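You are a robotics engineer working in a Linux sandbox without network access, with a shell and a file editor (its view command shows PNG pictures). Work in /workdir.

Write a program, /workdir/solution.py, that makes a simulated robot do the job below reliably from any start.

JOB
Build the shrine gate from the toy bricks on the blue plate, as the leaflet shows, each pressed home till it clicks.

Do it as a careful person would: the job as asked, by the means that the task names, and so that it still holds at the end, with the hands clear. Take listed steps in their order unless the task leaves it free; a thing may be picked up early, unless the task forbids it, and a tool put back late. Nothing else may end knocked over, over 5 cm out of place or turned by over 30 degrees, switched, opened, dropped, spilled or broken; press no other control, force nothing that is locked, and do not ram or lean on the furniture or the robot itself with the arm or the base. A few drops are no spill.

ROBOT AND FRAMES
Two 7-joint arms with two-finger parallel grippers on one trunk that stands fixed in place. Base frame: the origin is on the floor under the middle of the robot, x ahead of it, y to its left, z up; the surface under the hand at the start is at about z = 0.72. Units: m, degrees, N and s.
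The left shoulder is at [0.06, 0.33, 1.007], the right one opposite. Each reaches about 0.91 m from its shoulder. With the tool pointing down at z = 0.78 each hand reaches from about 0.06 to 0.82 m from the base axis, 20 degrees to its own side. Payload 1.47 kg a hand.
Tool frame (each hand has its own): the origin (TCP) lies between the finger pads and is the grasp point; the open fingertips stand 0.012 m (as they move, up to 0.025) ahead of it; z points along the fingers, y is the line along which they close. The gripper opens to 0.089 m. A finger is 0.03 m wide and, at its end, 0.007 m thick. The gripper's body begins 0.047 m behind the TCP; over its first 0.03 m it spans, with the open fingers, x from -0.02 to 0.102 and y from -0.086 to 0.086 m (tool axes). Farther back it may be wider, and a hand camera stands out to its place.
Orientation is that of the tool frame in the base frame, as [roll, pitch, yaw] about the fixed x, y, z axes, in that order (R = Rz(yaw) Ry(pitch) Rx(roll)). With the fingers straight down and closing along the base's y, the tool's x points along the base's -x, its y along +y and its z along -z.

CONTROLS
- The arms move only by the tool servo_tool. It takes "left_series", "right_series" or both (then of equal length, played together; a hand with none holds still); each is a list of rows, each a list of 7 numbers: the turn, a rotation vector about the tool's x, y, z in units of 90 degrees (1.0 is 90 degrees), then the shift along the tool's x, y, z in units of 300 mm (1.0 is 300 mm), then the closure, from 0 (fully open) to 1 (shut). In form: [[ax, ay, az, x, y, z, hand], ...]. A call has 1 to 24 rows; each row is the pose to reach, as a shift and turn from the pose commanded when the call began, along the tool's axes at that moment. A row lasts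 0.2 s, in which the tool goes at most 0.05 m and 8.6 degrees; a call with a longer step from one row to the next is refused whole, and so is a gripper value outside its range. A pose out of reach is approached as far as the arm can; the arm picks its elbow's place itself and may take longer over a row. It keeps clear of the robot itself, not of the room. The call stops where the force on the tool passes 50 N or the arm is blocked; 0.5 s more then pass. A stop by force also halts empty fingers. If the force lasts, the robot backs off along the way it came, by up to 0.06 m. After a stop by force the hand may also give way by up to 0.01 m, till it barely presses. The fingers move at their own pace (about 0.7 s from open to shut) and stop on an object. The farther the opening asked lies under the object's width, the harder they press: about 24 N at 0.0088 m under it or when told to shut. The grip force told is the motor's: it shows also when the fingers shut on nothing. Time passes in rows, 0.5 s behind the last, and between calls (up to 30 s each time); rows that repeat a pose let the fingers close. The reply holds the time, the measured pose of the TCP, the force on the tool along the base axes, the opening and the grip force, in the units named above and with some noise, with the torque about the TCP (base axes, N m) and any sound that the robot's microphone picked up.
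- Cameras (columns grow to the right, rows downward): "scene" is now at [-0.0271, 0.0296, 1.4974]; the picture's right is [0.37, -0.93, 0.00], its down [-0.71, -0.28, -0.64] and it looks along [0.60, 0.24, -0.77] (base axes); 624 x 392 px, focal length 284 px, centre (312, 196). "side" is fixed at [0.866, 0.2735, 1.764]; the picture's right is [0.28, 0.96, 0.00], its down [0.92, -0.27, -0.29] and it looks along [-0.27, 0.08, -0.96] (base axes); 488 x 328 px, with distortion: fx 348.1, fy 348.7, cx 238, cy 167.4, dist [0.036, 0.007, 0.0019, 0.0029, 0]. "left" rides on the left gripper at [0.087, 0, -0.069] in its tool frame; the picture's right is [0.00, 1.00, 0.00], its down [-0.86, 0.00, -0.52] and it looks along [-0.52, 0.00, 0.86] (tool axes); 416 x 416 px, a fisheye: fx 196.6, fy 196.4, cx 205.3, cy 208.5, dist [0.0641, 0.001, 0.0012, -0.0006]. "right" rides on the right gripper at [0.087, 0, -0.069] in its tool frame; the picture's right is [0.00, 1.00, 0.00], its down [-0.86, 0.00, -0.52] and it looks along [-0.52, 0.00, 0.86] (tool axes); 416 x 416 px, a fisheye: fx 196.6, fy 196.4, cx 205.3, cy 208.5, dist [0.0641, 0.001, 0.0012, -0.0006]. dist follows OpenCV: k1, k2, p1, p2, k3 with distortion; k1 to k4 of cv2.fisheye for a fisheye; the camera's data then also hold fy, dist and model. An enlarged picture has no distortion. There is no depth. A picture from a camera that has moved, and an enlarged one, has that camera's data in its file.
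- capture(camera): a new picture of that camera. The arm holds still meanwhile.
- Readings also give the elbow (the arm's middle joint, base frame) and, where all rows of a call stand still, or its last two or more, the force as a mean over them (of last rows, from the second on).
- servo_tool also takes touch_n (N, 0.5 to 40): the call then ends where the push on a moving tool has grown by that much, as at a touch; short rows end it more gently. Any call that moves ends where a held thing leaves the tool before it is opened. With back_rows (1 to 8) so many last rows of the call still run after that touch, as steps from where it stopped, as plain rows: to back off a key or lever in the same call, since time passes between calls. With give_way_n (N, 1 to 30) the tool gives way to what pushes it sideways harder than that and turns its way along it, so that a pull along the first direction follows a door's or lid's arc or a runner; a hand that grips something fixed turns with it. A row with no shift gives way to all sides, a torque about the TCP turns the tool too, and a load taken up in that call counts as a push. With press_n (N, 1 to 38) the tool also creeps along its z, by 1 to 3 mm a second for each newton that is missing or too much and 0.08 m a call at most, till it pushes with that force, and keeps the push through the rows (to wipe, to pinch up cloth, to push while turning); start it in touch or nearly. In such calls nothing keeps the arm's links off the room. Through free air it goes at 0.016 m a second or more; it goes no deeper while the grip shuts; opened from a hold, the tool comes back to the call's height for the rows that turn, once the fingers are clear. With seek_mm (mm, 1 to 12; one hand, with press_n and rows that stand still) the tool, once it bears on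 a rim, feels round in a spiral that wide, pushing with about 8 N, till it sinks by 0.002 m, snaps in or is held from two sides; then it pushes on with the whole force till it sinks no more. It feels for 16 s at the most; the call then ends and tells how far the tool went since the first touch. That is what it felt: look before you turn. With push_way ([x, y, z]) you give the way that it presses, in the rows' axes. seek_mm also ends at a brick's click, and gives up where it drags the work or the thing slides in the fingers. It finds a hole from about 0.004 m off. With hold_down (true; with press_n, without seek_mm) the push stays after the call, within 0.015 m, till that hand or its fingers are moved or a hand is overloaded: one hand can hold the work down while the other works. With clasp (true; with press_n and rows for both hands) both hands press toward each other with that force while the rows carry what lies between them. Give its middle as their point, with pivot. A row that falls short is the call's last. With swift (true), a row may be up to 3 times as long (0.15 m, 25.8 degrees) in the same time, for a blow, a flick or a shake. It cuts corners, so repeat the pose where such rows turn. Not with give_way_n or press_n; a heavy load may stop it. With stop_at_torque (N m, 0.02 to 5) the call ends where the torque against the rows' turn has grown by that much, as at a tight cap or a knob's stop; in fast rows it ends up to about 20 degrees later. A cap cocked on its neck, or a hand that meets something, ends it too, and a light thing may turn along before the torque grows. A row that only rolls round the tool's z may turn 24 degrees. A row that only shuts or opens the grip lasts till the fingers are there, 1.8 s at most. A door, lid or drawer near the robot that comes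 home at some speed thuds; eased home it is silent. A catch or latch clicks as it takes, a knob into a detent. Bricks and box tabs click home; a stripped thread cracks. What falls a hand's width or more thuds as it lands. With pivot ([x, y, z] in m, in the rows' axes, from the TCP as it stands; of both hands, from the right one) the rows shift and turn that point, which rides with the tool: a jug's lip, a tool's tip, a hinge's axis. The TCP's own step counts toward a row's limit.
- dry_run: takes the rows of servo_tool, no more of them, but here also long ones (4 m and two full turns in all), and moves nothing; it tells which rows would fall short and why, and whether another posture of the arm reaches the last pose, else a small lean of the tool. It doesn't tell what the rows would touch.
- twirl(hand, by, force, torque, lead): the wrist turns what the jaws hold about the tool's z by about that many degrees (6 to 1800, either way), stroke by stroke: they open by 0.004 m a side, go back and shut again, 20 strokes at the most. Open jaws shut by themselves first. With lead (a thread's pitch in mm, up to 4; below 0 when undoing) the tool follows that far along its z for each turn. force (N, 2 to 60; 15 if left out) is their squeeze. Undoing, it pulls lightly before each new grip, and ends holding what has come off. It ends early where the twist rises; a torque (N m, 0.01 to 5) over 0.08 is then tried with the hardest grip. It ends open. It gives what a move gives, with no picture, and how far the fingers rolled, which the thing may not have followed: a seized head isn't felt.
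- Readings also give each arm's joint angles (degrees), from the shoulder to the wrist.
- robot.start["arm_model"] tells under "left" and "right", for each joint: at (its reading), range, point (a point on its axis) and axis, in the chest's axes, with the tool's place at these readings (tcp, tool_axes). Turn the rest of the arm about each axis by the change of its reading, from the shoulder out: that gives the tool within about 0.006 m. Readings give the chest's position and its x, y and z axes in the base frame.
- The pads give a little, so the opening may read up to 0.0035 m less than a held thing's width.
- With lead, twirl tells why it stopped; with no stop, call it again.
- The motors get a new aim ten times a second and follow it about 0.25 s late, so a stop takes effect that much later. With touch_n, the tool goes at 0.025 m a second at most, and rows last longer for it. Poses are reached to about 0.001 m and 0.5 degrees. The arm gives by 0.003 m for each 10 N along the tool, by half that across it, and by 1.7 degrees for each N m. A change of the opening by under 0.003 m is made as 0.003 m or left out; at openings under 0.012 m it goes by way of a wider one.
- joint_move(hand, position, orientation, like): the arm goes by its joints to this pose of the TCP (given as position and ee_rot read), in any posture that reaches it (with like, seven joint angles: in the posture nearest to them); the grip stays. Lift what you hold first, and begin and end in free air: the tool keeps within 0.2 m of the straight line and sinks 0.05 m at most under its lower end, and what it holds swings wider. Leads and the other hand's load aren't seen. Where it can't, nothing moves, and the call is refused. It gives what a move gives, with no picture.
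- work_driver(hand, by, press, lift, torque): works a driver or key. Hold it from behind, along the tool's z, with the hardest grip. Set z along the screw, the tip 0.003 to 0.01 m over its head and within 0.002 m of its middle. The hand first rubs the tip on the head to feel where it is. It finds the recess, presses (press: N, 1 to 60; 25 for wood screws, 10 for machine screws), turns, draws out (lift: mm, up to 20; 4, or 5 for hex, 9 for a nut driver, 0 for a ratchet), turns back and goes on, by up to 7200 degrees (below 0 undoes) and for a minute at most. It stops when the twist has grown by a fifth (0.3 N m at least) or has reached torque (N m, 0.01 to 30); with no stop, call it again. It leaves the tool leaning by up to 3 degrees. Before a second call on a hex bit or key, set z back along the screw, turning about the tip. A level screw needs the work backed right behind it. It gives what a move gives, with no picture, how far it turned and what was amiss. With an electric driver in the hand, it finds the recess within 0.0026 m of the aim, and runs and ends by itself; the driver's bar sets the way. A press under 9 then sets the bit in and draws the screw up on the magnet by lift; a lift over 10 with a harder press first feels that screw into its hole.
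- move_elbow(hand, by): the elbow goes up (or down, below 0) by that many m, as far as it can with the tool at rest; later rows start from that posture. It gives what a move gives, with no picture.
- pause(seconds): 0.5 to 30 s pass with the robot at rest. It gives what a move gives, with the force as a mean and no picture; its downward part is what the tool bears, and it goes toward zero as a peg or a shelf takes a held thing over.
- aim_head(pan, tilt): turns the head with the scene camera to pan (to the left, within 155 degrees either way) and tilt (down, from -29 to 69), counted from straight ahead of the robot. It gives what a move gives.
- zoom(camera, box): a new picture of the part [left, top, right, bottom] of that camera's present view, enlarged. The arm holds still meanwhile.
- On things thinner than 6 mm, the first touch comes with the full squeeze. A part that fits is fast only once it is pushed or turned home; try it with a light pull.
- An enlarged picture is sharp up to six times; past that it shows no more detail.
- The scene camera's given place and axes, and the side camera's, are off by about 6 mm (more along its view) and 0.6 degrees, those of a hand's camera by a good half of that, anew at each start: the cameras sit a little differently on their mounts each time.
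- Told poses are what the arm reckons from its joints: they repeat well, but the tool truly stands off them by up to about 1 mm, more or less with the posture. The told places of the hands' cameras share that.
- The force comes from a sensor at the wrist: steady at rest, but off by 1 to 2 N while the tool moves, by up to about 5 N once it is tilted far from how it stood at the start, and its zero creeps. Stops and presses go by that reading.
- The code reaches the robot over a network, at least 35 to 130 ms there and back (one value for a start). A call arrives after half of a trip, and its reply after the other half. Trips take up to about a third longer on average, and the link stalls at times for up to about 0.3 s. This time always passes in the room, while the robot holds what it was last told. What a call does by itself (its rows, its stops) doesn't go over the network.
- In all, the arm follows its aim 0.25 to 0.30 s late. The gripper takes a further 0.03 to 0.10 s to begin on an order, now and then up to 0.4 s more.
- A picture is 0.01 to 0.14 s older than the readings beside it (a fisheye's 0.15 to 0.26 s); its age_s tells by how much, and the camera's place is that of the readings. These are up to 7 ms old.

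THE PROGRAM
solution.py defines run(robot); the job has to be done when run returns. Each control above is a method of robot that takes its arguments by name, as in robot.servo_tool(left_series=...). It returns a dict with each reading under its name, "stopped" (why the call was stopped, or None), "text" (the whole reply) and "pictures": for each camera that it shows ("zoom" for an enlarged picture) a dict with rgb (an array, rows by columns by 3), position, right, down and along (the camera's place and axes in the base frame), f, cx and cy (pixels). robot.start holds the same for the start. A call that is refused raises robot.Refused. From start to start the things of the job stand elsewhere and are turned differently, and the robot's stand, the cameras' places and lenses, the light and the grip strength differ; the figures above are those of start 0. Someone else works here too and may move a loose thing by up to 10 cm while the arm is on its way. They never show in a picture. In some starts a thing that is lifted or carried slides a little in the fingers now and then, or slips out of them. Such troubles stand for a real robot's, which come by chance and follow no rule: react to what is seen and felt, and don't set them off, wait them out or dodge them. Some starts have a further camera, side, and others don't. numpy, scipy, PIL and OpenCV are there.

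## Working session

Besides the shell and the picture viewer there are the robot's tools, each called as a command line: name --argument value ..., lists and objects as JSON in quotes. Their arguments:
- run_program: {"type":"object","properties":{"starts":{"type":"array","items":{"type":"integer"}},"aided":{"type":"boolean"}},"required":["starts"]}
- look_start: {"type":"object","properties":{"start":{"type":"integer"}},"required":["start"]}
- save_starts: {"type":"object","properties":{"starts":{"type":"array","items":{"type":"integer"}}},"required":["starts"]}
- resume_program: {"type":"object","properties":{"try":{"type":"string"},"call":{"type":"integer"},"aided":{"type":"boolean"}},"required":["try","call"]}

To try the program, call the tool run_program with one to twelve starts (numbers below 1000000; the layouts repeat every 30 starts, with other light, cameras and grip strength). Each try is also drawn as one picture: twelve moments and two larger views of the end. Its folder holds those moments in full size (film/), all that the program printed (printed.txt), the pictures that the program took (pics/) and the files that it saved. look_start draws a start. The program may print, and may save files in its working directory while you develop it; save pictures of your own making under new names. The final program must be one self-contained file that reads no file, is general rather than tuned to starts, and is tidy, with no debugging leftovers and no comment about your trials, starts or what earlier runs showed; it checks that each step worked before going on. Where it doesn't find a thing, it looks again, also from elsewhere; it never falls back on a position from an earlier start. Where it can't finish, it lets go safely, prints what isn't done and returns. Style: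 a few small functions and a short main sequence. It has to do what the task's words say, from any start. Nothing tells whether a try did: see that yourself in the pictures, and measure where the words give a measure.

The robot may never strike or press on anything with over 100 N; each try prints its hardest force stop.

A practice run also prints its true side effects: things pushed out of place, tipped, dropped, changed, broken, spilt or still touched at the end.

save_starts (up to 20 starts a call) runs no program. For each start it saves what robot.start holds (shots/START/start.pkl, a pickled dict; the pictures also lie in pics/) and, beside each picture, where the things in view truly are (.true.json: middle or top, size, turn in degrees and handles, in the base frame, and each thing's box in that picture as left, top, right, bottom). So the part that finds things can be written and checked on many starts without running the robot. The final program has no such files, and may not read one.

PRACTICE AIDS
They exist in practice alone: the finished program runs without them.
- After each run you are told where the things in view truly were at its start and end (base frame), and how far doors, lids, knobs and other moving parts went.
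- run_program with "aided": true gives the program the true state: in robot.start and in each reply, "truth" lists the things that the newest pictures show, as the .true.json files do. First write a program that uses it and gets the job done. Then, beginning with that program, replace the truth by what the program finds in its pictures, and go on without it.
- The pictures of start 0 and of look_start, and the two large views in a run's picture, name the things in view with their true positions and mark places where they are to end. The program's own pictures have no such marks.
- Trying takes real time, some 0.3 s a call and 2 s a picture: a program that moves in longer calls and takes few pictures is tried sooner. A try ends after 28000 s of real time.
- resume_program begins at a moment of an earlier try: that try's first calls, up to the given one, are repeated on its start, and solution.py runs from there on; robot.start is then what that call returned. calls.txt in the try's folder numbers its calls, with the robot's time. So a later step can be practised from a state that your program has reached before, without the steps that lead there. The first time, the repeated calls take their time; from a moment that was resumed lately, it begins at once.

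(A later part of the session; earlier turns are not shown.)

View /workdir/runs/023_start2/film.png

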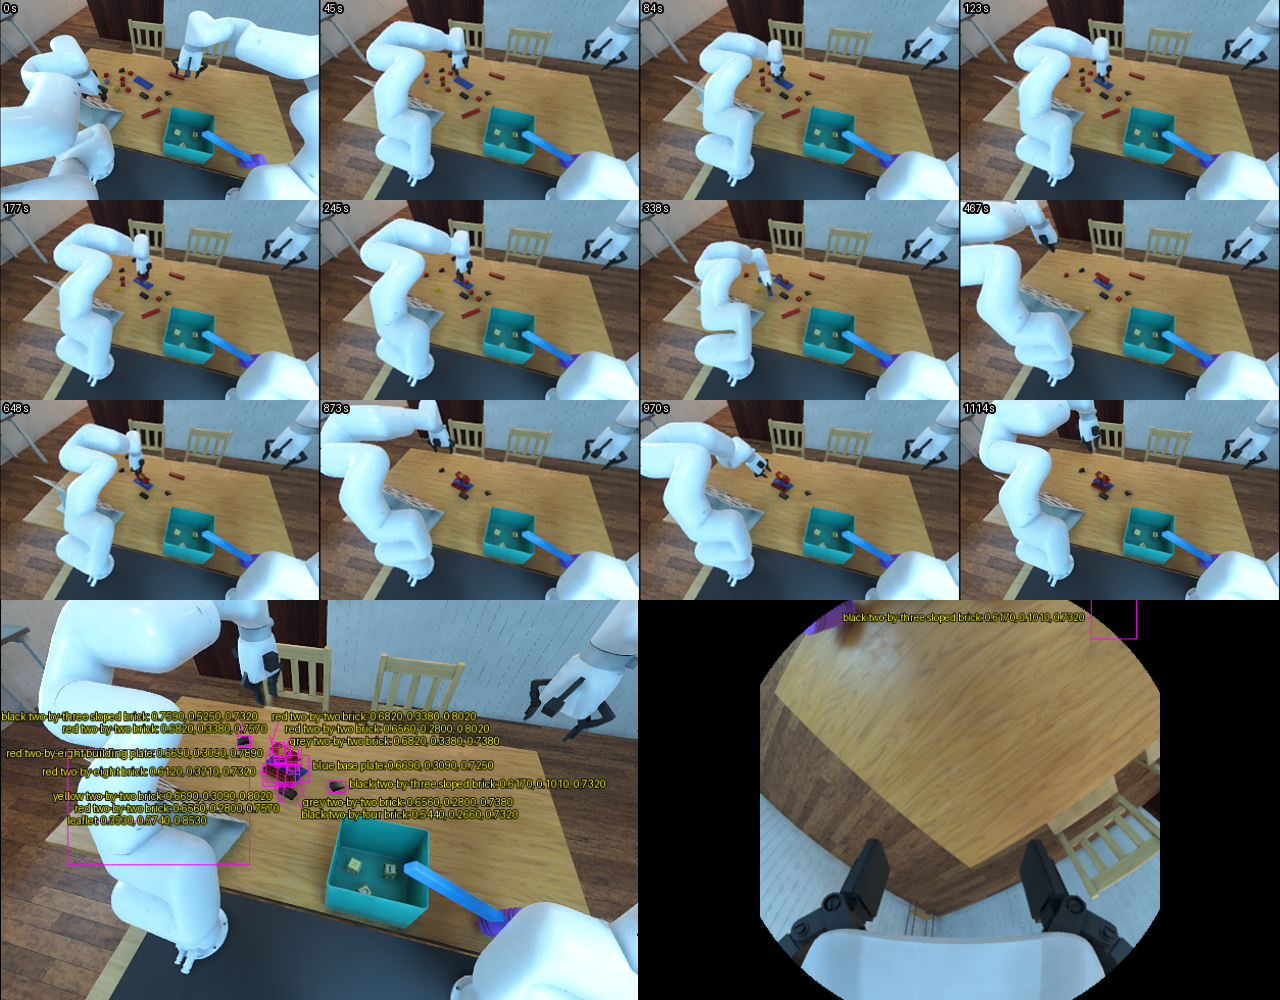

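```bash
cd /workdir && ls && ls dev && wc -l src/*.py && cat dev/mk.sh && cat src/a_models.py src/b_vision.py
```

```text
dev
pics
runs
shots
solution.py
src
start0
col.py
debug.py
exp.py
exp1.py
geo.py
heard.py
lay.py
leaf.py
lib0.py
m1.png
mk.sh
mont.py
mount0.pkl
mount31.pkl
mount37.pkl
mount42.pkl
mount53.pkl
mount54.pkl
press.py
rep.py
show.sh
slips.py
src_v2
summ.py
t1.py
t10.py
t11.py
t12.py
t13.py
t14.py
t15.py
t16.py
t17.py
t18.py
t19.py
t2.py
t20.py
t21.py
t22.py
t23.py
t24.py
t3.py
t4.py
t5.py
t6.py
t7.py
t8.py
t9.py
truth.py
v0.py
x_drop.py
x_pop.py
x_tamp.py
  204 src/a_models.py
  206 src/b_vision.py
  154 src/c_arm.py
  230 src/d_scene.py
  169 src/e_plan.py
  270 src/f_build.py
 1233 total
#!/bin/bash
cd /workdir
cat src/a_models.py src/b_vision.py src/c_arm.py src/d_scene.py src/e_plan.py src/f_build.py > solution.py
for f in "$@"; do cat dev/$f.py >> solution.py; done
python3 -c "import ast;ast.parse(open('solution.py').read())" && wc -l solution.py
"""Build the shrine gate from toy bricks with the left arm and its hand camera."""
import contextlib
import functools
import itertools
import re
from dataclasses import dataclass

import cv2
import numpy as np
from scipy import ndimage
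from scipy.optimize import least_squares
from scipy.spatial import cKDTree
from scipy.spatial.transform import Rotation

PITCH, BRICK, PLATE, STUD = 0.016, 0.0192, 0.0064, 0.0042
STUD_RINGS, TUBE_RINGS = (0.0029, 0.0047), (0.0048, 0.0065)
WALL, ROUNDING = 0.0032, 0.00025
TABLE = 0.72
SHOULDER = np.array([0.06, 0.33, 1.007])
FULL_OPENING = 0.0887
DEG = np.pi / 180


class Setback(Exception):
    """A step did not work out."""


# ---------------------------------------------------------------- geometry

def pose(shift=(0, 0, 0), turn=(0, 0, 0)):
    matrix = np.eye(4)
    matrix[:3, :3] = Rotation.from_rotvec(turn).as_matrix()
    matrix[:3, 3] = shift
    return matrix


def level(x, y, z, yaw=0.0):
    return pose((x, y, z), (0, 0, yaw))


def raised(matrix, height):
    return pose((0, 0, height)) @ matrix


def apply(matrix, points):
    return np.asarray(points) @ matrix[:3, :3].T + matrix[:3, 3]


def turn_of(matrix):
    return Rotation.from_matrix(matrix[:3, :3]).as_rotvec()


def vector_of(matrix):
    return np.r_[matrix[:3, 3], turn_of(matrix)]


def yaw_of(matrix):
    return np.arctan2(matrix[1, 0], matrix[0, 0])


def wrap(angle):
    return (angle + np.pi) % (2 * np.pi) - np.pi


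def spread(reach, step):
    count = int(round(reach / step))
    return np.arange(-count, count + 1) * step


def grid(*axes):
    return np.stack(np.meshgrid(*axes, indexing="ij"), -1).reshape(-1, len(axes))


def best_of(scored):
    return max(scored, key=lambda item: item[0])


inv, norm = np.linalg.inv, np.linalg.norm
DOWN = pose(turn=(np.pi, 0, 0))
CUBE_TURNS = [pose(turn=turn) for turn in Rotation.create_group("O").as_rotvec()]


@dataclass
class Model:
    """Edge samples (straight ones and stud rings) and the convex solids that can hide them."""
    points: np.ndarray
    tangents: np.ndarray
    straight: np.ndarray
    solids: list

    def at(self, matrix):
        back = inv(matrix)
        return Model(apply(matrix, self.points), self.tangents @ matrix[:3, :3].T,
                     self.straight, [planes @ back for planes in self.solids])

    def __add__(self, other):
        return Model(np.r_[self.points, other.points], np.r_[self.tangents, other.tangents],
                     np.r_[self.straight, other.straight], self.solids + other.solids)


def lines(segments, spacing=0.002, solids=()):
    points, tangents = [], []
    for start, end in np.array(segments):
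        count = max(1, int(norm(end - start) / spacing))
        points += [start + (end - start) * (k + 0.5) / count for k in range(count)]
        tangents += [(end - start) / norm(end - start)] * count
    return Model(np.array(points), np.array(tangents), np.ones(len(points), bool), list(solids))


def prism(profile, low, high, spacing=0.002):
    """A convex x-z profile (counter-clockwise) drawn out along y from low to high."""
    segments, planes = [], [(0, -1, 0, low), (0, 1, 0, -high)]
    for (x0, z0), (x1, z1) in zip(profile, profile[1:] + profile[:1]):
        segments += [((x0, y, z0), (x1, y, z1)) for y in (low, high)] + [((x0, low, z0), (x0, high, z0))]
        normal = np.array([z1 - z0, 0, x0 - x1]) / np.hypot(z1 - z0, x0 - x1)
        planes.append((*normal, -normal @ (x0, 0, z0)))
    return lines(segments, spacing, [np.array(planes)])


def block(xs, ys, zs, spacing=0.002):
    return prism([(xs[0], zs[0]), (xs[1], zs[0]), (xs[1], zs[1]), (xs[0], zs[1])], *ys, spacing)


def rings(centres, radii):
    angles = (np.arange(12) + 0.5) * np.pi / 6
    out = np.c_[np.cos(angles), np.sin(angles), 0 * angles]
    points = np.concatenate([centre + radius * out for centre in centres for radius in radii])
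    tangents = np.tile(np.cross((0, 0, 1), out), (len(centres) * len(radii), 1))
    return Model(points, tangents, np.zeros(len(points), bool), [])


class Kind:
    """A sort of piece. Its origin is the middle of its underside; a slope falls toward +x."""

    def __init__(self, name, colour, long, wide, height, sloped=False):
        self.name, self.colour, self.height, self.sloped = name, colour, height, sloped
        self.length, self.width = long * PITCH, wide * PITCH
        self.size = np.array([self.length, self.width, height + STUD])
        self.symmetry = 1 if sloped else 4 if long == wide else 2
        x, y = self.length / 2 - ROUNDING, self.width / 2 - ROUNDING
        top = [(x, PLATE), (PITCH - x, height)] if sloped else [(x, height)]
        columns, rows = ((np.arange(count) - (count - 1) / 2) * PITCH for count in (long, wide))
        studs = rings(grid(columns[:1] if sloped else columns, rows, [height + STUD]), STUD_RINGS)
        tubes = rings(grid(columns[1:] - PITCH / 2, rows[1:] - PITCH / 2, [0]), TUBE_RINGS)
        rim = (self.size / 2 - WALL) * [(1, 1, 0), (-1, 1, 0), (-1, -1, 0), (1, -1, 0), (1, 1, 0)]
        self.model = prism([(-x, 0), (x, 0), *top, (-x, height)], -y, y) + studs + tubes + lines([*zip(rim, rim[1:])])


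BASE = Kind("blue base plate", "blue", 10, 4, PLATE)
GREY = Kind("grey 2x2 brick", "grey", 2, 2, BRICK)
RED = Kind("red 2x2 brick", "red", 2, 2, BRICK)
YELLOW = Kind("yellow 2x2 brick", "yellow", 2, 2, BRICK)
TIE = Kind("red 2x8 plate", "red", 8, 2, PLATE)
LINTEL = Kind("red 2x8 brick", "red", 8, 2, BRICK)
RIDGE = Kind("black 2x4 brick", "black", 4, 2, BRICK)
SLOPE = Kind("black 2x3 slope", "black", 3, 2, BRICK, sloped=True)
LOOSE_KINDS = (GREY, RED, YELLOW, TIE, LINTEL, RIDGE, SLOPE)


@dataclass(eq=False)
class Step:
    """One piece of the leaflet: how many studs along the base plate it sits, and on how many bricks and plates."""
    kind: Kind
    along: float
    bricks: int
    plates: int
    beside: bool = False

    @property
    def seat(self):
        return level(self.along * PITCH, 0, self.bricks * BRICK + self.plates * PLATE, np.pi * (self.along < 0))


LEAFLET = [
    Step(GREY, 2, 0, 1), Step(GREY, -2, 0, 1),
    Step(RED, 2, 1, 1), Step(RED, -2, 1, 1),
    Step(RED, 2, 2, 1), Step(RED, -2, 2, 1),
    Step(TIE, 0, 3, 1),
    Step(YELLOW, 0, 3, 2),
    Step(RED, 2, 3, 2, beside=True), Step(RED, -2, 3, 2, beside=True),
    Step(LINTEL, 0, 4, 2),
    Step(RIDGE, 0, 5, 2),
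    Step(SLOPE, 3.5, 5, 2, beside=True), Step(SLOPE, -3.5, 5, 2, beside=True),
]


def tip_length(opening):
    """How far the fingertips stand ahead of the TCP: they swing on links as they close."""
    return np.sqrt(0.055 ** 2 - (opening / 2 - 0.009) ** 2) - 0.030


GRIPPER_BODY = block((-0.039, 0.039), (-0.05, 0.05), (-0.15, -0.047), 0.012)
HAND_BULK = (GRIPPER_BODY + block((0.04, 0.102), (-0.025, 0.025), (-0.12, -0.047), 0.012)
             + block((-0.05, 0.05), (-0.05, 0.05), (-0.26, -0.15), 0.025))


def fingers(opening):
    """Both fingers with their links, in the tool frame."""
    tip, inner = tip_length(opening), opening / 2
    finger = (block((-0.0155, 0.0155), (inner, inner + 0.0075), (tip - 0.016, tip), 0.005)
              + block((-0.0155, 0.0155), (inner, inner + 0.013), (tip - 0.036, tip - 0.016), 0.005)
              + block((-0.018, 0.018), (inner, inner + 0.022), (tip - 0.052, tip - 0.036), 0.008)
              + block((-0.02, 0.02), (inner, inner + 0.042), (-0.09, tip - 0.052), 0.008))
    return finger + finger.at(level(0, 0, 0, np.pi))

# ---------------------------------------------------------------- vision

COLOURS = ("wood", "blue", "red", "yellow", "black", "grey", "other")


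def colour_labels(rgb):
    """Index into COLOURS for each pixel, judged against the table's wood in the same picture."""
    rgb = cv2.GaussianBlur(rgb, (0, 0), 0.7) + 6
    red, green, blue = rgb.transpose(2, 0, 1)
    wood = (green > 60) & (green < red * 1.02) & (green > red * 0.72) & (blue > green * 0.45) & (blue < green * 0.82)
    table = np.median(rgb[wood], 0) if wood.mean() > 0.02 else np.array([156.0, 136, 90])
    red, light, blue = np.log(rgb / table).transpose(2, 0, 1)
    warm, cold = red - light, blue - light
    tests = [cold > 0.72, warm + 0.45 * cold > 0.27, (cold < -0.26) & (light > -0.8), light < -0.65,
             (cold > 0.3) & (light < 0.12), (cold > 0.25) | (warm < -0.2)]
    return np.select(tests, range(1, len(COLOURS)), 0)


def hidden(points, eye, solids):
    """Which points have one of the convex solids between them and the eye."""
    covered = np.zeros(len(points), bool)
    for planes in solids:
        start = planes[:, :3] @ points.T + planes[:, 3:] + 0.0002
        rate = (planes[:, :3] @ eye + planes[:, 3] + 0.0002)[:, None] - start
        cross = -start / np.where(abs(rate) < 1e-12, 1e-12, rate)
        covered |= np.where(rate < 0, cross, 0).max(0, initial=0) < np.where(rate >= 0, cross, 1).min(0, initial=1)
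    return covered


def camera_pose(picture):
    axes = np.array([picture["right"], picture["down"], picture["along"]]).T
    return pose(picture["position"], Rotation.from_matrix(axes).as_rotvec())


def through_lens(lens, local):
    """Pixels of points given in the camera's frame."""
    if lens.get("model") == "fisheye":
        radius = np.maximum(norm(local[..., :2], axis=-1, keepdims=True), 1e-9)
        angle = np.arctan2(radius, local[..., 2:])
        flat = local[..., :2] / radius * angle * np.polyval([*lens["dist"][::-1], 1], angle ** 2)
    else:
        flat = local[..., :2] / np.maximum(local[..., 2:], 1e-3)
    return flat * (lens["f"], lens.get("fy", lens["f"])) + (lens["cx"], lens["cy"])


class View:
    """A picture of the hand camera, with its corrected pose and the solids that block it."""

    def __init__(self, picture, mount, blockers):
        self.lens, self.blockers, self.tensors = picture, blockers, {}
        self.rgb = np.asarray(picture["rgb"], np.float32)
        self.fisheye = picture.get("model") == "fisheye"
        self.told = camera_pose(picture)
        self.pose = self.told @ mount

    @property
    def eye(self):
        return self.pose[:3, 3]

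    def project(self, points):
        return through_lens(self.lens, (points - self.eye) @ self.pose[:3, :3])

    def scale(self, point):
        """Pixels per metre at a point."""
        return self.lens["f"] / (norm(point - self.eye) if self.fisheye else (point - self.eye) @ self.pose[:3, 2])

    def sees(self, points, solids=()):
        pixels, size = self.project(points), np.array(self.rgb.shape[1::-1])
        seen = ((pixels > 3) & (pixels < size - 4)).all(1)
        if self.fisheye:
            seen &= norm(pixels - size / 2, axis=1) < 0.52 * size[0]
        seen[seen] = ~hidden(points[seen], self.eye, [*self.blockers, *solids])
        return seen

    def read(self, image, pixels):
        column = np.clip(np.rint(pixels[..., 0]).astype(int), 0, image.shape[1] - 1)
        row = np.clip(np.rint(pixels[..., 1]).astype(int), 0, image.shape[0] - 1)
        return image[row, column]

    def edges(self, model):
        """The visible edge samples of a placed model: their mask, pixels and normals in the picture."""
        seen = self.sees(model.points, model.solids)
        pixels = self.project(model.points[seen])
        along = self.project(model.points[seen] + 1e-4 * model.tangents[seen]) - pixels
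        return seen, pixels, along[:, ::-1] * (1, -1) / np.maximum(norm(along, axis=1, keepdims=True), 1e-9)

    def contrast(self, pixels, normals, blur):
        """How clearly (0 to 1) the picture shows an edge across these normals."""
        blur = max(0.7, round(blur * 2) / 2)
        if blur not in self.tensors:
            smooth = cv2.GaussianBlur(np.sqrt(self.rgb + 10) * 20 * blur, (0, 0), blur)
            down, right = np.gradient(smooth, axis=(0, 1))
            self.tensors[blur] = np.dstack([(right * right).sum(2), (right * down).sum(2), (down * down).sum(2)])
        tensor, (x, y) = self.read(self.tensors[blur], pixels), normals.T
        across = np.maximum(tensor[..., 0] * x * x + 2 * tensor[..., 1] * x * y + tensor[..., 2] * y * y, 0)
        strength = np.maximum(np.sqrt(across) - np.sqrt(abs(tensor[..., 0] + tensor[..., 2] - across)), 0)
        return strength / (strength + 5)

    def nearest_edge(self, pixels, normals, window):
        """Offset along each normal to the best edge within the window, and that edge's strength."""
        offsets = spread(window + 1, 0.5)
        line = pixels[:, None] + normals[:, None] * offsets[:, None]
        side = normals[:, None, ::-1] * (1, -1)
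        profile = sum(cv2.remap(self.rgb, (line + k * side).astype(np.float32), None, cv2.INTER_CUBIC,
                                borderMode=cv2.BORDER_REPLICATE) for k in (-1, 0, 1)) / 3
        slope = norm(profile[:, 2:] - profile[:, :-2], axis=2)
        before, middle, after = slope[:, :-2], slope[:, 1:-1], slope[:, 2:]
        peaks = middle * ((middle >= before) & (middle >= after))
        best = np.arange(len(pixels)), np.argmax(peaks * np.exp(-(offsets[2:-2] / window) ** 2), 1)
        bend = np.minimum(before[best] - 2 * middle[best] + after[best], -1e-6)
        return offsets[2:-2][best[1]] + np.clip((before[best] - after[best]) / bend / 4, -0.25, 0.25), peaks[best]


def search(views, model, guesses, shifts, blur):
    """For each guess the shift that lays the model's edges best on the pictures, best first."""
    found = []
    for guess in guesses:
        placed, total, count = model.at(guess), np.zeros(len(shifts)), 10
        for view in views:
            seen, _, normals = view.edges(placed)
            some = np.arange(seen.sum())[::1 + seen.sum() // 400]
            weights = np.where(model.straight[seen][some], 1, 0.3)
            pixels = view.project(placed.points[seen][some] + shifts[:, None])
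            total += view.contrast(pixels, normals[some], blur * view.scale(guess[:3, 3])) @ weights
            count += weights.sum()
        found.append((total.max() / count, pose(shifts[total.argmax()]) @ guess))
    return [matrix for _, matrix in sorted(found, key=lambda item: -item[0])]


def refine(views, model, start, slack, anchor=None):
    """Fit a pose to the edges. slack: how far it may leave the anchor, in m and rad along its own axes."""
    anchor = start if anchor is None else anchor
    state, slack = vector_of(inv(anchor) @ start), np.array(slack)
    for reach in (0.0014, 0.001, 0.0007, 0.0005, 0.0003):
        sights = [(view, *view.edges(model.at(anchor @ pose(state[:3], state[3:])))) for view in views]
        sights = [(view, model.points[seen], normals) for view, seen, _, normals in sights if seen.any()]
        for _ in range(3):
            poses = [anchor @ pose(s[:3], s[3:]) for s in state + np.r_[np.zeros((1, 6)), np.eye(6) * 1e-5]]
            normal, pull = np.diag(slack ** -2), -state / slack ** 2
            for view, points, normals in sights:
                pixels, *nudged = view.project(np.array([apply(matrix, points) for matrix in poses]))
                window = max(1.5, reach * view.scale(apply(poses[0], points.mean(0))))
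                miss, strength = view.nearest_edge(pixels, normals, window)
                rates = ((nudged - pixels) * normals).sum(2) / 1e-5
                weight = strength ** 2 / (strength ** 2 + 36) / (1 + (miss / (0.35 * window)) ** 2)
                normal, pull = normal + (rates * weight) @ rates.T, pull + rates @ (weight * miss)
            state = state + np.linalg.solve(normal, pull)
    return anchor @ pose(state[:3], state[3:])


def support(views, model, matrix):
    """The share of the model's visible edges that the pictures confirm."""
    placed, hits = model.at(matrix), [np.zeros(10)]
    for view in views:
        seen, pixels, normals = view.edges(placed)
        if seen.any():
            near = max(0.7, 0.00025 * view.scale(placed.points[seen].mean(0)))
            miss, strength = view.nearest_edge(pixels, normals, 2.5 * near)
            hits.append((abs(miss) < near) * strength ** 2 / (strength ** 2 + 25))
    return np.concatenate(hits).mean()


def best_fit(views, model, starts, slack, anchor=None):
    """The best of the fits from several starts, as (support, pose)."""
    fits = [refine(views, model, start, slack, anchor) for start in starts]
    return best_of((support(views, model, fit), fit) for fit in fits)


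def polish(views, model, fit, slack, anchor=None):
    """Fit again from all around, since the rings of the studs allow false fits close to the true one."""
    nudges = np.array([(0, 0), (1, 0), (-1, 0), (0, 1), (0, -1)]) * 0.0013
    return best_fit(views, model, [fit @ level(*nudge, 0) for nudge in nudges], slack, anchor)


ON_TABLE = (0.01, 0.01, 0.0004, 0.15 * DEG, 0.15 * DEG, 10 * DEG)
NEAR = (0.01, 0.01, 0.00001, 0.003 * DEG, 0.003 * DEG, 10 * DEG)
FREE = (0.01, 0.01, 0.01, 2 * DEG, 2 * DEG, 10 * DEG)
ANYHOW = (0.005, 0.005, 0.005, 8 * DEG, 8 * DEG, 8 * DEG)
IN_HAND = (0.004, 0.001, 0.00001, 0.03 * DEG, 0.3 * DEG, 0.3 * DEG)
SLID = (0.004, 0.001, 0.003, 0.03 * DEG, 0.5 * DEG, 0.3 * DEG)


def match_on_table(views, model, guess, reach, turns, slack=ON_TABLE, keep=1):
    """Search coarsely around a level pose, fit the best few turns and return the winner as (support, pose)."""
    steps, guesses = spread(reach, 0.002), [guess @ level(0, 0, 0, turn) for turn in turns]
    return best_fit(views, model, search(views, model, guesses, grid(steps, steps, [0]), 0.001)[:keep], slack)


def match_closely(views, model, guess, reach, turns):
    return polish(views, model, match_on_table(views, model, guess, reach, turns, NEAR)[1], NEAR)


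def match_freely(views, model, guess):
    """Fit a model that seems to be off in every way, as it does to a camera that is not calibrated yet."""
    steps, guesses = spread(0.016, 0.002), [raised(guess, rise) for rise in spread(0.012, 0.003)]
    starts = search(views, model, guesses, grid(steps, steps, [0]), 0.001)[:4]
    return polish(views, model, best_fit(views, model, starts, FREE)[1], FREE)


def match_in_hand(views, model, tool):
    """Fit a model given in the tool's frame. Its height stays as it is, unless it has clearly slid in the fingers."""
    steps, guesses = spread(0.008, 0.001), [tool @ pose(turn=(0, pitch, 0)) for pitch in spread(8 * DEG, 4 * DEG)]
    starts = search(views, model, guesses, grid(steps, [0], steps) @ tool[:3, :3].T, 0.0006)[:3]
    fit = best_fit(views, model, [tool, *starts], SLID, tool)[1]
    return polish(views, model, fit, SLID if abs(fit[2, 3] - tool[2, 3]) > 0.0009 else IN_HAND, tool)
```

```bash
cd /workdir && cat src/c_arm.py src/d_scene.py
```

```text
# ---------------------------------------------------------------- arm and hand camera

def azimuth(point, shoulder=SHOULDER):
    return np.arctan2(point[1] - shoulder[1], point[0] - shoulder[0])


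def to_polar(tool, shoulder=SHOULDER):
    """Radius, azimuth, height, swivel of the camera away from outward, and the lean along two axes."""
    bearing = azimuth(tool[:3, 3], shoulder)
    axis = np.cross((0, 0, -1), tool[:3, 2])
    lean = axis * np.arccos(np.clip(-tool[2, 2], -1, 1)) / max(norm(axis), 1e-9)
    swivel = wrap(yaw_of(pose(turn=-lean) @ tool) - bearing)
    return np.r_[norm((tool[:3, 3] - shoulder)[:2]), bearing, tool[2, 3], swivel, apply(level(0, 0, 0, -bearing), lean)[:2]]


def from_polar(polar, shoulder=SHOULDER):
    radius, bearing, height, swivel, roll, pitch = polar
    return level(*shoulder[:2], 0, bearing) @ pose((radius, 0, height), (roll, pitch, 0)) @ level(0, 0, 0, swivel) @ DOWN


def reachable(tool):
    """Whether the left arm gets there with a bent elbow and away from the limit of its last joint."""
    wrist = tool[:3, 3] - 0.247 * tool[:3, 2] - SHOULDER
    across = wrist - tool[:3, 2] * (wrist @ tool[:3, 2])
    return norm(wrist - 0.076 * across / norm(across)) < 0.622 and abs(to_polar(tool)[3]) < 140 * DEG


class Arm:
    """Smooth moves, guarded approaches and presses of one arm."""

    def __init__(self, robot, side):
        self.robot, self.side, self.closure, self.clicked = robot, side, 0.0, False
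        self.shoulder = SHOULDER * (1, 1 if side == "left" else -1, 1)
        self.note(robot.start)
        self.aim = self.tcp

    def note(self, reply):
        position, angles, self.width, self.force = (
            reply[f"{self.side}_{name}"] for name in ("position", "ee_rot", "gripper_width", "force"))
        self.tcp = pose(position, Rotation.from_euler("xyz", angles, degrees=True).as_rotvec())
        self.stopped = reply["stopped"]
        for sound in re.findall("click|pop", str(reply.get("heard"))):
            self.clicked = sound == "click"

    def send(self, poses, loaded=False, **options):
        steps = inv(self.aim) @ np.array(poses)
        rows = [[*turn_of(step) / (np.pi / 2), *step[:3, 3] / 0.3, self.closure] for step in steps]
        try:
            self.note(self.robot.servo_tool(**{f"{self.side}_series": np.array(rows).tolist()}, **options))
        except self.robot.Refused as refusal:
            raise Setback(f"a move was refused ({refusal})") from refusal
        told, way = poses[-1], steps[-1, :3, 3]
        if self.stopped:
            share = (inv(self.aim) @ self.tcp)[:3, 3] @ way / max(way @ way, 1e-9)
            told = self.aim @ pose(share * way, share * turn_of(steps[-1]))
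        gap = vector_of(inv(told) @ self.tcp)
        if loaded and not self.stopped:
            self.aim = told
        else:
            self.aim = told @ pose(0.3 * gap[:3], 0.3 * gap[3:]) if norm(gap[:3]) < 0.0015 else self.tcp

    def path(self, target, shares):
        start, end = to_polar(self.aim, self.shoulder), to_polar(target, self.shoulder)
        return [from_polar(start + (end - start) * share, self.shoulder) for share in shares]

    def extent(self, target, stride):
        """In how many rows of that stride the way can be made."""
        way = np.array(self.path(target, np.linspace(0, 1, 9)))
        steps = inv(way[:-1]) @ way[1:]
        return 8 * max(max(norm(step[:3, 3]) / stride, norm(turn_of(step)) / (8 * DEG)) for step in steps)

    def move(self, target, settle=0):
        """Ease to a pose through free air."""
        while self.extent(target, 0.04) > 13:
            self.move(self.path(target, [0.5])[0])
        count = int(1.5 * self.extent(target, 0.04)) + 2
        shares = np.minimum(np.arange(1, count + settle + 1) / count, 1)
        self.send(self.path(target, shares ** 2 * (3 - 2 * shares)))
        if self.stopped or norm(self.tcp[:3, 3] - target[:3, 3]) > 0.01:
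            raise Setback(f"the {self.side} arm did not get where it should")

    def approach(self, target, touch, stride=0.002, settle=0):
        """Go slowly to a pose; tell whether something was touched on the way."""
        count = min(20, int(self.extent(target, stride)) + 1)
        self.send(self.path(target, np.minimum(np.arange(1, count + settle + 1) / count, 1)), touch_n=touch)
        return bool(self.stopped)

    def push(self, start, force):
        """Bear down with about that force. The loaded arm yields upward and outward and tilts, so aim the other way."""
        polar = to_polar(start, self.shoulder)
        radius, polar[2] = polar[0], self.tcp[2, 3]
        inward = 0.35 - (polar[2] - 0.8) - 0.6 * (radius - 0.63)
        tilt = (0.045 + 0.165 * (polar[2] - 0.8)) * DEG
        self.send([from_polar(polar + force * np.array([-0.0008 * inward, 0, -0.0008, 0, 0, tilt]), self.shoulder)] * 2, loaded=True)

    def press(self, home, most, jam=np.inf):
        """Push harder and harder till it clicks or the tool is past the height of home.

        Give up early, and tell False, where the tool sticks higher than jam over its home.
        """
        start, zero, first = self.aim, self.force[2], self.tcp[2, 3] - home
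        for force in np.arange(5.3, most + 5, 5.3):
            self.push(start, force)
            height = self.tcp[2, 3] - home
            self.clicked &= height < max(0.0015, first - 0.0015)
            stuck = force > 15 and height > max(jam, first - 0.0008)
            if stuck or self.clicked or self.stopped or height < -0.0015 or self.force[2] - zero > most - 2:
                break
        self.push(start, 0)
        return not stuck

    def grip(self, opening):
        self.closure = float(np.clip(1 - opening / FULL_OPENING, 0, 1))
        self.send([self.aim])


class Eye:
    """The left hand's camera."""

    def __init__(self, robot, arm):
        self.robot, self.arm, self.lens = robot, arm, robot.start["pictures"]["left"]
        self.on_tool, self.mount = inv(arm.tcp) @ camera_pose(self.lens), np.eye(4)

    def view(self, picture):
        return View(picture, self.mount, (GRIPPER_BODY + fingers(self.arm.width)).at(self.arm.tcp).solids)

    def wide(self):
        return self.view(self.robot.capture(camera="left")["pictures"]["left"])

    def zoom(self, middle, half):
        size = np.array(self.lens["rgb"].shape[1::-1])
        half = np.clip(half, 0.08 * size[0], 0.28 * size[0])
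        middle = np.clip(middle, half + 0.05 * size, 0.95 * size - half)
        box = [int(value) for value in (*middle - half, *middle + half)]
        return self.view(self.robot.zoom(camera="left", box=box)["pictures"]["zoom"])

    def look_at(self, points, margin=12):
        pixels = through_lens(self.lens, apply(inv(self.arm.tcp @ self.on_tool @ self.mount), points))
        return self.zoom((pixels.min(0) + pixels.max(0)) / 2, np.ptp(pixels, axis=0).max() / 2 + margin)

    def calibrate(self, sightings, base):
        """Find how the camera sits on its mount from (view, pose) fits of the base plate; give the misfit in pixels."""
        corners = grid((-0.08, 0.08), (-0.032, 0.032), [PLATE])

        def misses(state):
            mount, plate = pose(state[:3], state[3:6]), raised(base @ level(*state[6:8], 0, state[9]), state[8])
            seen = [through_lens(view.lens, apply(inv(view.told @ mount) @ plate, corners))
                    - view.project(apply(fit, corners)) for view, fit in sightings]
            return np.r_[np.ravel(seen), state / (*[0.004] * 3, *[0.5 * DEG] * 3, 0.02, 0.02, 0.0005, 0.1)]

        result = least_squares(misses, np.zeros(10), x_scale=0.001)
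        self.mount = pose(result.x[:3], result.x[3:6])
        return np.sqrt(np.mean(result.fun[:-10] ** 2))

# ---------------------------------------------------------------- what lies where

CELL, VOXEL = 0.0025, 0.003
MAP_X, MAP_Y = np.arange(0.25, 1.0, CELL), np.arange(-0.25, 0.92, CELL)
CELLS = grid(MAP_X, MAP_Y, [TABLE + 0.008])
SURE, LIKELY = 0.5, 0.35
HEADROOM = TABLE + 0.29


@dataclass(eq=False)
class Piece:
    kind: Kind
    pose: np.ndarray

    @property
    def model(self):
        return self.kind.model.at(self.pose)

    @property
    def standing(self):
        """Whether it stands studs up on the bare table."""
        return self.pose[2, 2] > np.cos(3 * DEG) and abs(self.pose[2, 3] - TABLE) < 0.0025

    def levelled(self):
        return Piece(self.kind, level(*self.pose[:2, 3], TABLE, yaw_of(self.pose)))


def colour_map(views):
    """The colour of each cell of the table, as the wide views agree on it. Large things count as "other"."""
    votes = np.zeros((len(COLOURS), len(CELLS)))
    for view in views:
        if view.fisheye:
            seen = np.flatnonzero(view.sees(CELLS))
            votes[view.read(colour_labels(view.rgb), view.project(CELLS[seen])), seen] += 1
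    votes = votes.reshape(-1, len(MAP_X), len(MAP_Y))
    votes[-1] += ~votes.any(0)
    thing = (votes[0] <= 0.25 * votes.sum(0)) | (votes[1:4].max(0) >= 0.5 * votes.sum(0))
    glare_proof = np.array([0, 4, 4, 4, 2, 1, 0.7])[:, None, None]
    colours = np.array(COLOURS)[(ndimage.uniform_filter(votes * thing, (1, 5, 5)) * glare_proof).argmax(0) * thing]
    colours[ndimage.binary_opening(ndimage.binary_fill_holes(thing), np.ones((41, 41)))] = "other"
    return colours


def base_guess(colours):
    """The level pose in which the outline of the base plate covers most blue and least table."""
    blue = np.select([colours == "blue", colours == "wood", colours == "other"], [1, -0.5, 0], 0.2)
    offsets, found = spread(0.09, CELL), []
    for yaw in np.arange(0, np.pi, 3 * DEG):
        inside = (abs(apply(level(0, 0, 0, -yaw), grid(offsets, offsets, [0]))) < BASE.size / 2).all(1)
        cover = cv2.filter2D(blue, -1, inside.reshape(len(offsets), -1) / inside.sum())
        found.append((cover.max(), level(*CELLS[cover.argmax(), :2], TABLE, yaw)))
    return best_of(found)[1]


def patches(colours, colour):
    """The patches of a colour that have table around them, as (level pose, length, width)."""
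    labels, count = ndimage.label(ndimage.binary_opening(colours == colour, np.ones((3, 3))))
    for index in range(1, count + 1):
        patch = labels == index
        if 0.0005 < patch.sum() * CELL ** 2 < 0.02:
            around = cv2.dilate(patch.astype(np.uint8), np.ones((11, 11))) > patch
            middle, sides, angle = cv2.minAreaRect(CELLS[patch.ravel(), :2].astype(np.float32))
            if (colours[around] == "wood").mean() > 0.3 and norm(middle - SHOULDER[:2]) < 0.92:
                yaw = angle * DEG + np.pi / 2 * (sides[1] > sides[0])
                yield level(*middle, TABLE, yaw), max(sides) + CELL, min(sides) + CELL


def identify(views, colour, place, length, width):
    """The standing piece that explains a coloured patch best, as (support, piece)."""
    fits = [(0, None)]
    for kind in LOOSE_KINDS:
        if kind.colour == colour and -0.015 < length - kind.length < 0.026 and -0.012 < width - kind.width < 0.02:
            ends = (0, 180) if kind.sloped else (0,)
            turns = np.arange(0, 90, 10) if kind.symmetry == 4 else grid(ends, spread(8, 4)).sum(1)
            score, fit = match_on_table(views, kind.model, place, 0.01, turns * DEG, keep=1 + 2 * kind.sloped)
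            fits.append((score, Piece(kind, fit)))
    return best_of(fits)


def footprint(model, margin):
    """The cells of the map under a placed model."""
    corners = np.rint((model.points[:, 1::-1] - (MAP_Y[0], MAP_X[0])) / CELL).astype(np.int32)
    mask = cv2.fillConvexPoly(np.zeros((len(MAP_X), len(MAP_Y)), np.uint8), cv2.convexHull(corners), 1)
    return cv2.dilate(mask, np.ones((2 * round(margin / CELL) + 1,) * 2)) > 0


def evidence(views, colour, known, points):
    """For each point: the views that show this colour there, unexplained by known pieces, less those that show table."""
    total = np.zeros(len(points))
    for view in views:
        labels = colour_labels(view.rgb)
        votes = (labels == COLOURS.index(colour)) - 1.0 * (labels == 0)
        for piece in known:
            if piece.kind.colour == colour:
                outline = cv2.convexHull(np.rint(view.project(piece.model.points)).astype(np.int32))
                cv2.polylines(cv2.fillConvexPoly(votes, outline, 0), [outline], True, 0, 3)
        votes[[0, -1]] = votes[:, [0, -1]] = 0
        votes = view.read(votes, view.project(points))
        votes[votes > 0] = view.sees(points[votes > 0])
        total += votes
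    for piece in known:
        total[(abs(apply(inv(piece.pose), points) - (0, 0, piece.kind.size[2] / 2)) < piece.kind.size / 2 - 0.001).all(1)] = -3
    return np.where(points[:, 2] < TABLE - 0.001, -3, total)


def attitudes(kind):
    """Turns in which a fallen piece may lie: on any face, at any yaw, level or leaning."""
    heading = {1: np.positive, 2: np.abs, 4: np.zeros_like}[kind.symmetry]
    faces = {(*np.rint(turn[:3, 2]), *np.rint(heading(turn[:3, 0]))): turn for turn in CUBE_TURNS}.values()
    step = 10 * DEG if kind.length < 0.07 else 6 * DEG
    leans = [pose(turn=lean) for lean in grid(spread(0.6, step * 1.2), spread(0.6, step * 1.2), [0]) if norm(lean) < 0.66]
    return [level(0, 0, 0, yaw) @ lean @ face for face in faces for lean in leans for yaw in np.arange(0, 1.55, step)]


def fit_fallen(views, kind, known, place):
    """The pose of a piece that lies anyhow near that place, as (support, piece)."""
    reach, middle = norm(kind.size) / 2 + 0.024, pose((0, 0, -kind.size[2] / 2))
    axis, heights = spread(reach, VOXEL), spread(reach + place[2] - TABLE, VOXEL)
    volume = evidence(views, kind.colour, known, place + grid(axis, axis, heights))
    strides = np.array([len(axis) * len(heights), len(heights), 1]) / VOXEL
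    shifts = grid(spread(0.015, VOXEL), spread(0.015, VOXEL), np.arange(0.012, TABLE - place[2], -VOXEL))
    starts, body = np.rint(shifts @ strides).astype(int) + len(volume) // 2, kind.model.points[kind.model.straight][::4]
    guesses = []
    for turn in attitudes(kind):
        cells = np.rint(np.rint(apply(turn @ middle, body) * 0.92 / VOXEL) * VOXEL @ strides).astype(int)
        cover = volume[starts[:, None] + cells].mean(1) - 10 * shifts[:, 2]
        guesses.append((cover.max(), pose(place + shifts[cover.argmax()]) @ turn @ middle))
    guesses = [guess for _, guess in sorted(guesses, key=lambda item: -item[0])[:600]]
    starts = search(views, kind.model, guesses, grid(*[spread(0.004, 0.002)] * 3), 0.0012)[:16]
    score, fit = best_fit(views, kind.model, [refine(views, kind.model, start, ANYHOW) for start in starts], ANYHOW)
    return score, Piece(kind, fit)


class Scene:
    """The base plate with what is built on it, the loose pieces and the room around other things."""

    def __init__(self):
        self.base, self.built, self.loose, self.room = None, [], [], None

    @property
    def gate(self):
        return sum((step.kind.model.at(step.seat) for step in self.built), BASE.model)

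    @property
    def pieces(self):
        return [Piece(BASE, self.base), *(Piece(step.kind, self.base @ step.seat) for step in self.built), *self.loose]

    def lacking(self, kind):
        """How many pieces of that kind are neither built in nor found."""
        return sum(step.kind is kind for step in LEAFLET) - sum(piece.kind is kind for piece in self.pieces)

    def find_base(self, views, least=0.4):
        """Find the base plate, and map the room around the leaflet and other large things."""
        colours = colour_map(views)
        large = ndimage.binary_opening(colours == "other", np.ones((21, 21)))
        self.room = (ndimage.distance_transform_edt(~large) - ndimage.distance_transform_edt(large)) * CELL
        score, base = match_on_table(views, self.gate, base_guess(colours), 0.02, spread(8 * DEG, 2 * DEG))
        if score < least:
            raise Setback("the blue plate is not in sight")
        same_way = self.base is None or base[:3, 0] @ self.base[:3, 0] > 0
        self.base = level(*base[:2, 3], TABLE, yaw_of(base) + np.pi * (not same_way))

    def follow_base(self, views, reach):
        """Fit the gate anew to close pictures. After a wide search, no other row of studs may fit better."""
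        score, base = match_closely(views, self.gate, self.base, reach, [0])
        shifts = np.array([(-2, 0), (2, 0), (0, -1), (0, 1)] if reach > 0.005 else []) * PITCH
        if score < max([SURE] + [support(views, self.gate, base @ level(*shift, 0)) - 0.02 for shift in shifts]):
            raise Setback("the base plate is not where it was seen")
        self.base = level(*base[:2, 3], TABLE, yaw_of(base))

    def on_seat(self, step):
        """The loose piece that has come to rest right on this step's studs, or None."""
        for piece in self.loose:
            off = inv(self.base @ step.seat) @ piece.pose
            turn = wrap(step.kind.symmetry * yaw_of(off)) / step.kind.symmetry
            if piece.kind is step.kind and norm(off[:3, 3] * (1, 1, 0.4)) < 0.0035 and norm((turn, *off[:2, 2])) < 8 * DEG:
                return piece
        return None

    def find_pieces(self, views):
        """Find the pieces that stand free on the table."""
        gate, self.loose = self.gate.at(self.base), []
        for view in views:
            view.blockers += gate.solids
        colours = colour_map(views)
        colours[footprint(gate, 0.003)] = "wood"
        fits = [identify(views, colour, *patch) for colour in COLOURS[2:6] for patch in patches(colours, colour)]
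        for score, piece in sorted(fits, key=lambda item: -item[0]):
            if score > SURE and self.lacking(piece.kind):
                self.loose.append(piece.levelled())

    def trace_of(self, views, colour):
        """Where the views show something of that colour that is not accounted for, or None."""
        axes = np.arange(0.3, 0.98, 0.006), np.arange(-0.2, 0.88, 0.006), np.arange(TABLE + 0.002, 0.9, 0.006)
        points = grid(*axes)
        votes = np.maximum(evidence(views, colour, self.pieces, points), 0) ** 2 * (self.room_at(points) > 0)
        votes = ndimage.uniform_filter(votes.reshape([len(axis) for axis in axes]), (5, 5, 3))
        blobs = ndimage.label(votes > 0.4 * votes.max())[0].ravel()
        blob = points[blobs == blobs[votes.argmax()]]
        return (blob.min(0) + blob.max(0)) / 2 if votes.max() > 0.8 else None

    def add_fallen(self, views, kinds):
        """Fit a piece of one of these kinds to what the views show of their colour; tell whether one was found."""
        if (place := self.trace_of(views, kinds[0].colour)) is None:
            return False
        for view in views:
            view.blockers += self.solids_near(place)
        score, piece = best_of(fit_fallen(views, kind, self.pieces, place) for kind in kinds)
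        if score > LIKELY:
            self.loose.append(piece.levelled() if piece.standing else piece)
        return score > LIKELY

    def solids_near(self, place, but=None):
        return [solid for piece in self.pieces for solid in piece.model.solids
                if piece is not but and norm(piece.pose[:2, 3] - place[:2]) < 0.15]

    def obstacles(self, but=None):
        return np.concatenate([piece.model.points[::2] for piece in self.pieces if piece is not but])

    def gaps_at(self, points):
        """Piece by piece: the height of its top, and its distance from each of the points, seen from above."""
        clouds = [piece.model.points for piece in self.pieces]
        return (np.array([[cloud[:, 2].max()] for cloud in clouds]),
                np.array([cKDTree(cloud[:, :2]).query(points[:, :2], distance_upper_bound=0.15)[0] for cloud in clouds]))

    def room_at(self, points):
        """Distance from the points, seen from above, to the leaflet, the toy box and what is unseen; below 0 inside."""
        index = (points[:, :2] - (MAP_X[0], MAP_Y[0])) / CELL
        return np.where(points[:, 2] > HEADROOM, 1, ndimage.map_coordinates(self.room, index.T, order=1, mode="nearest"))
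```

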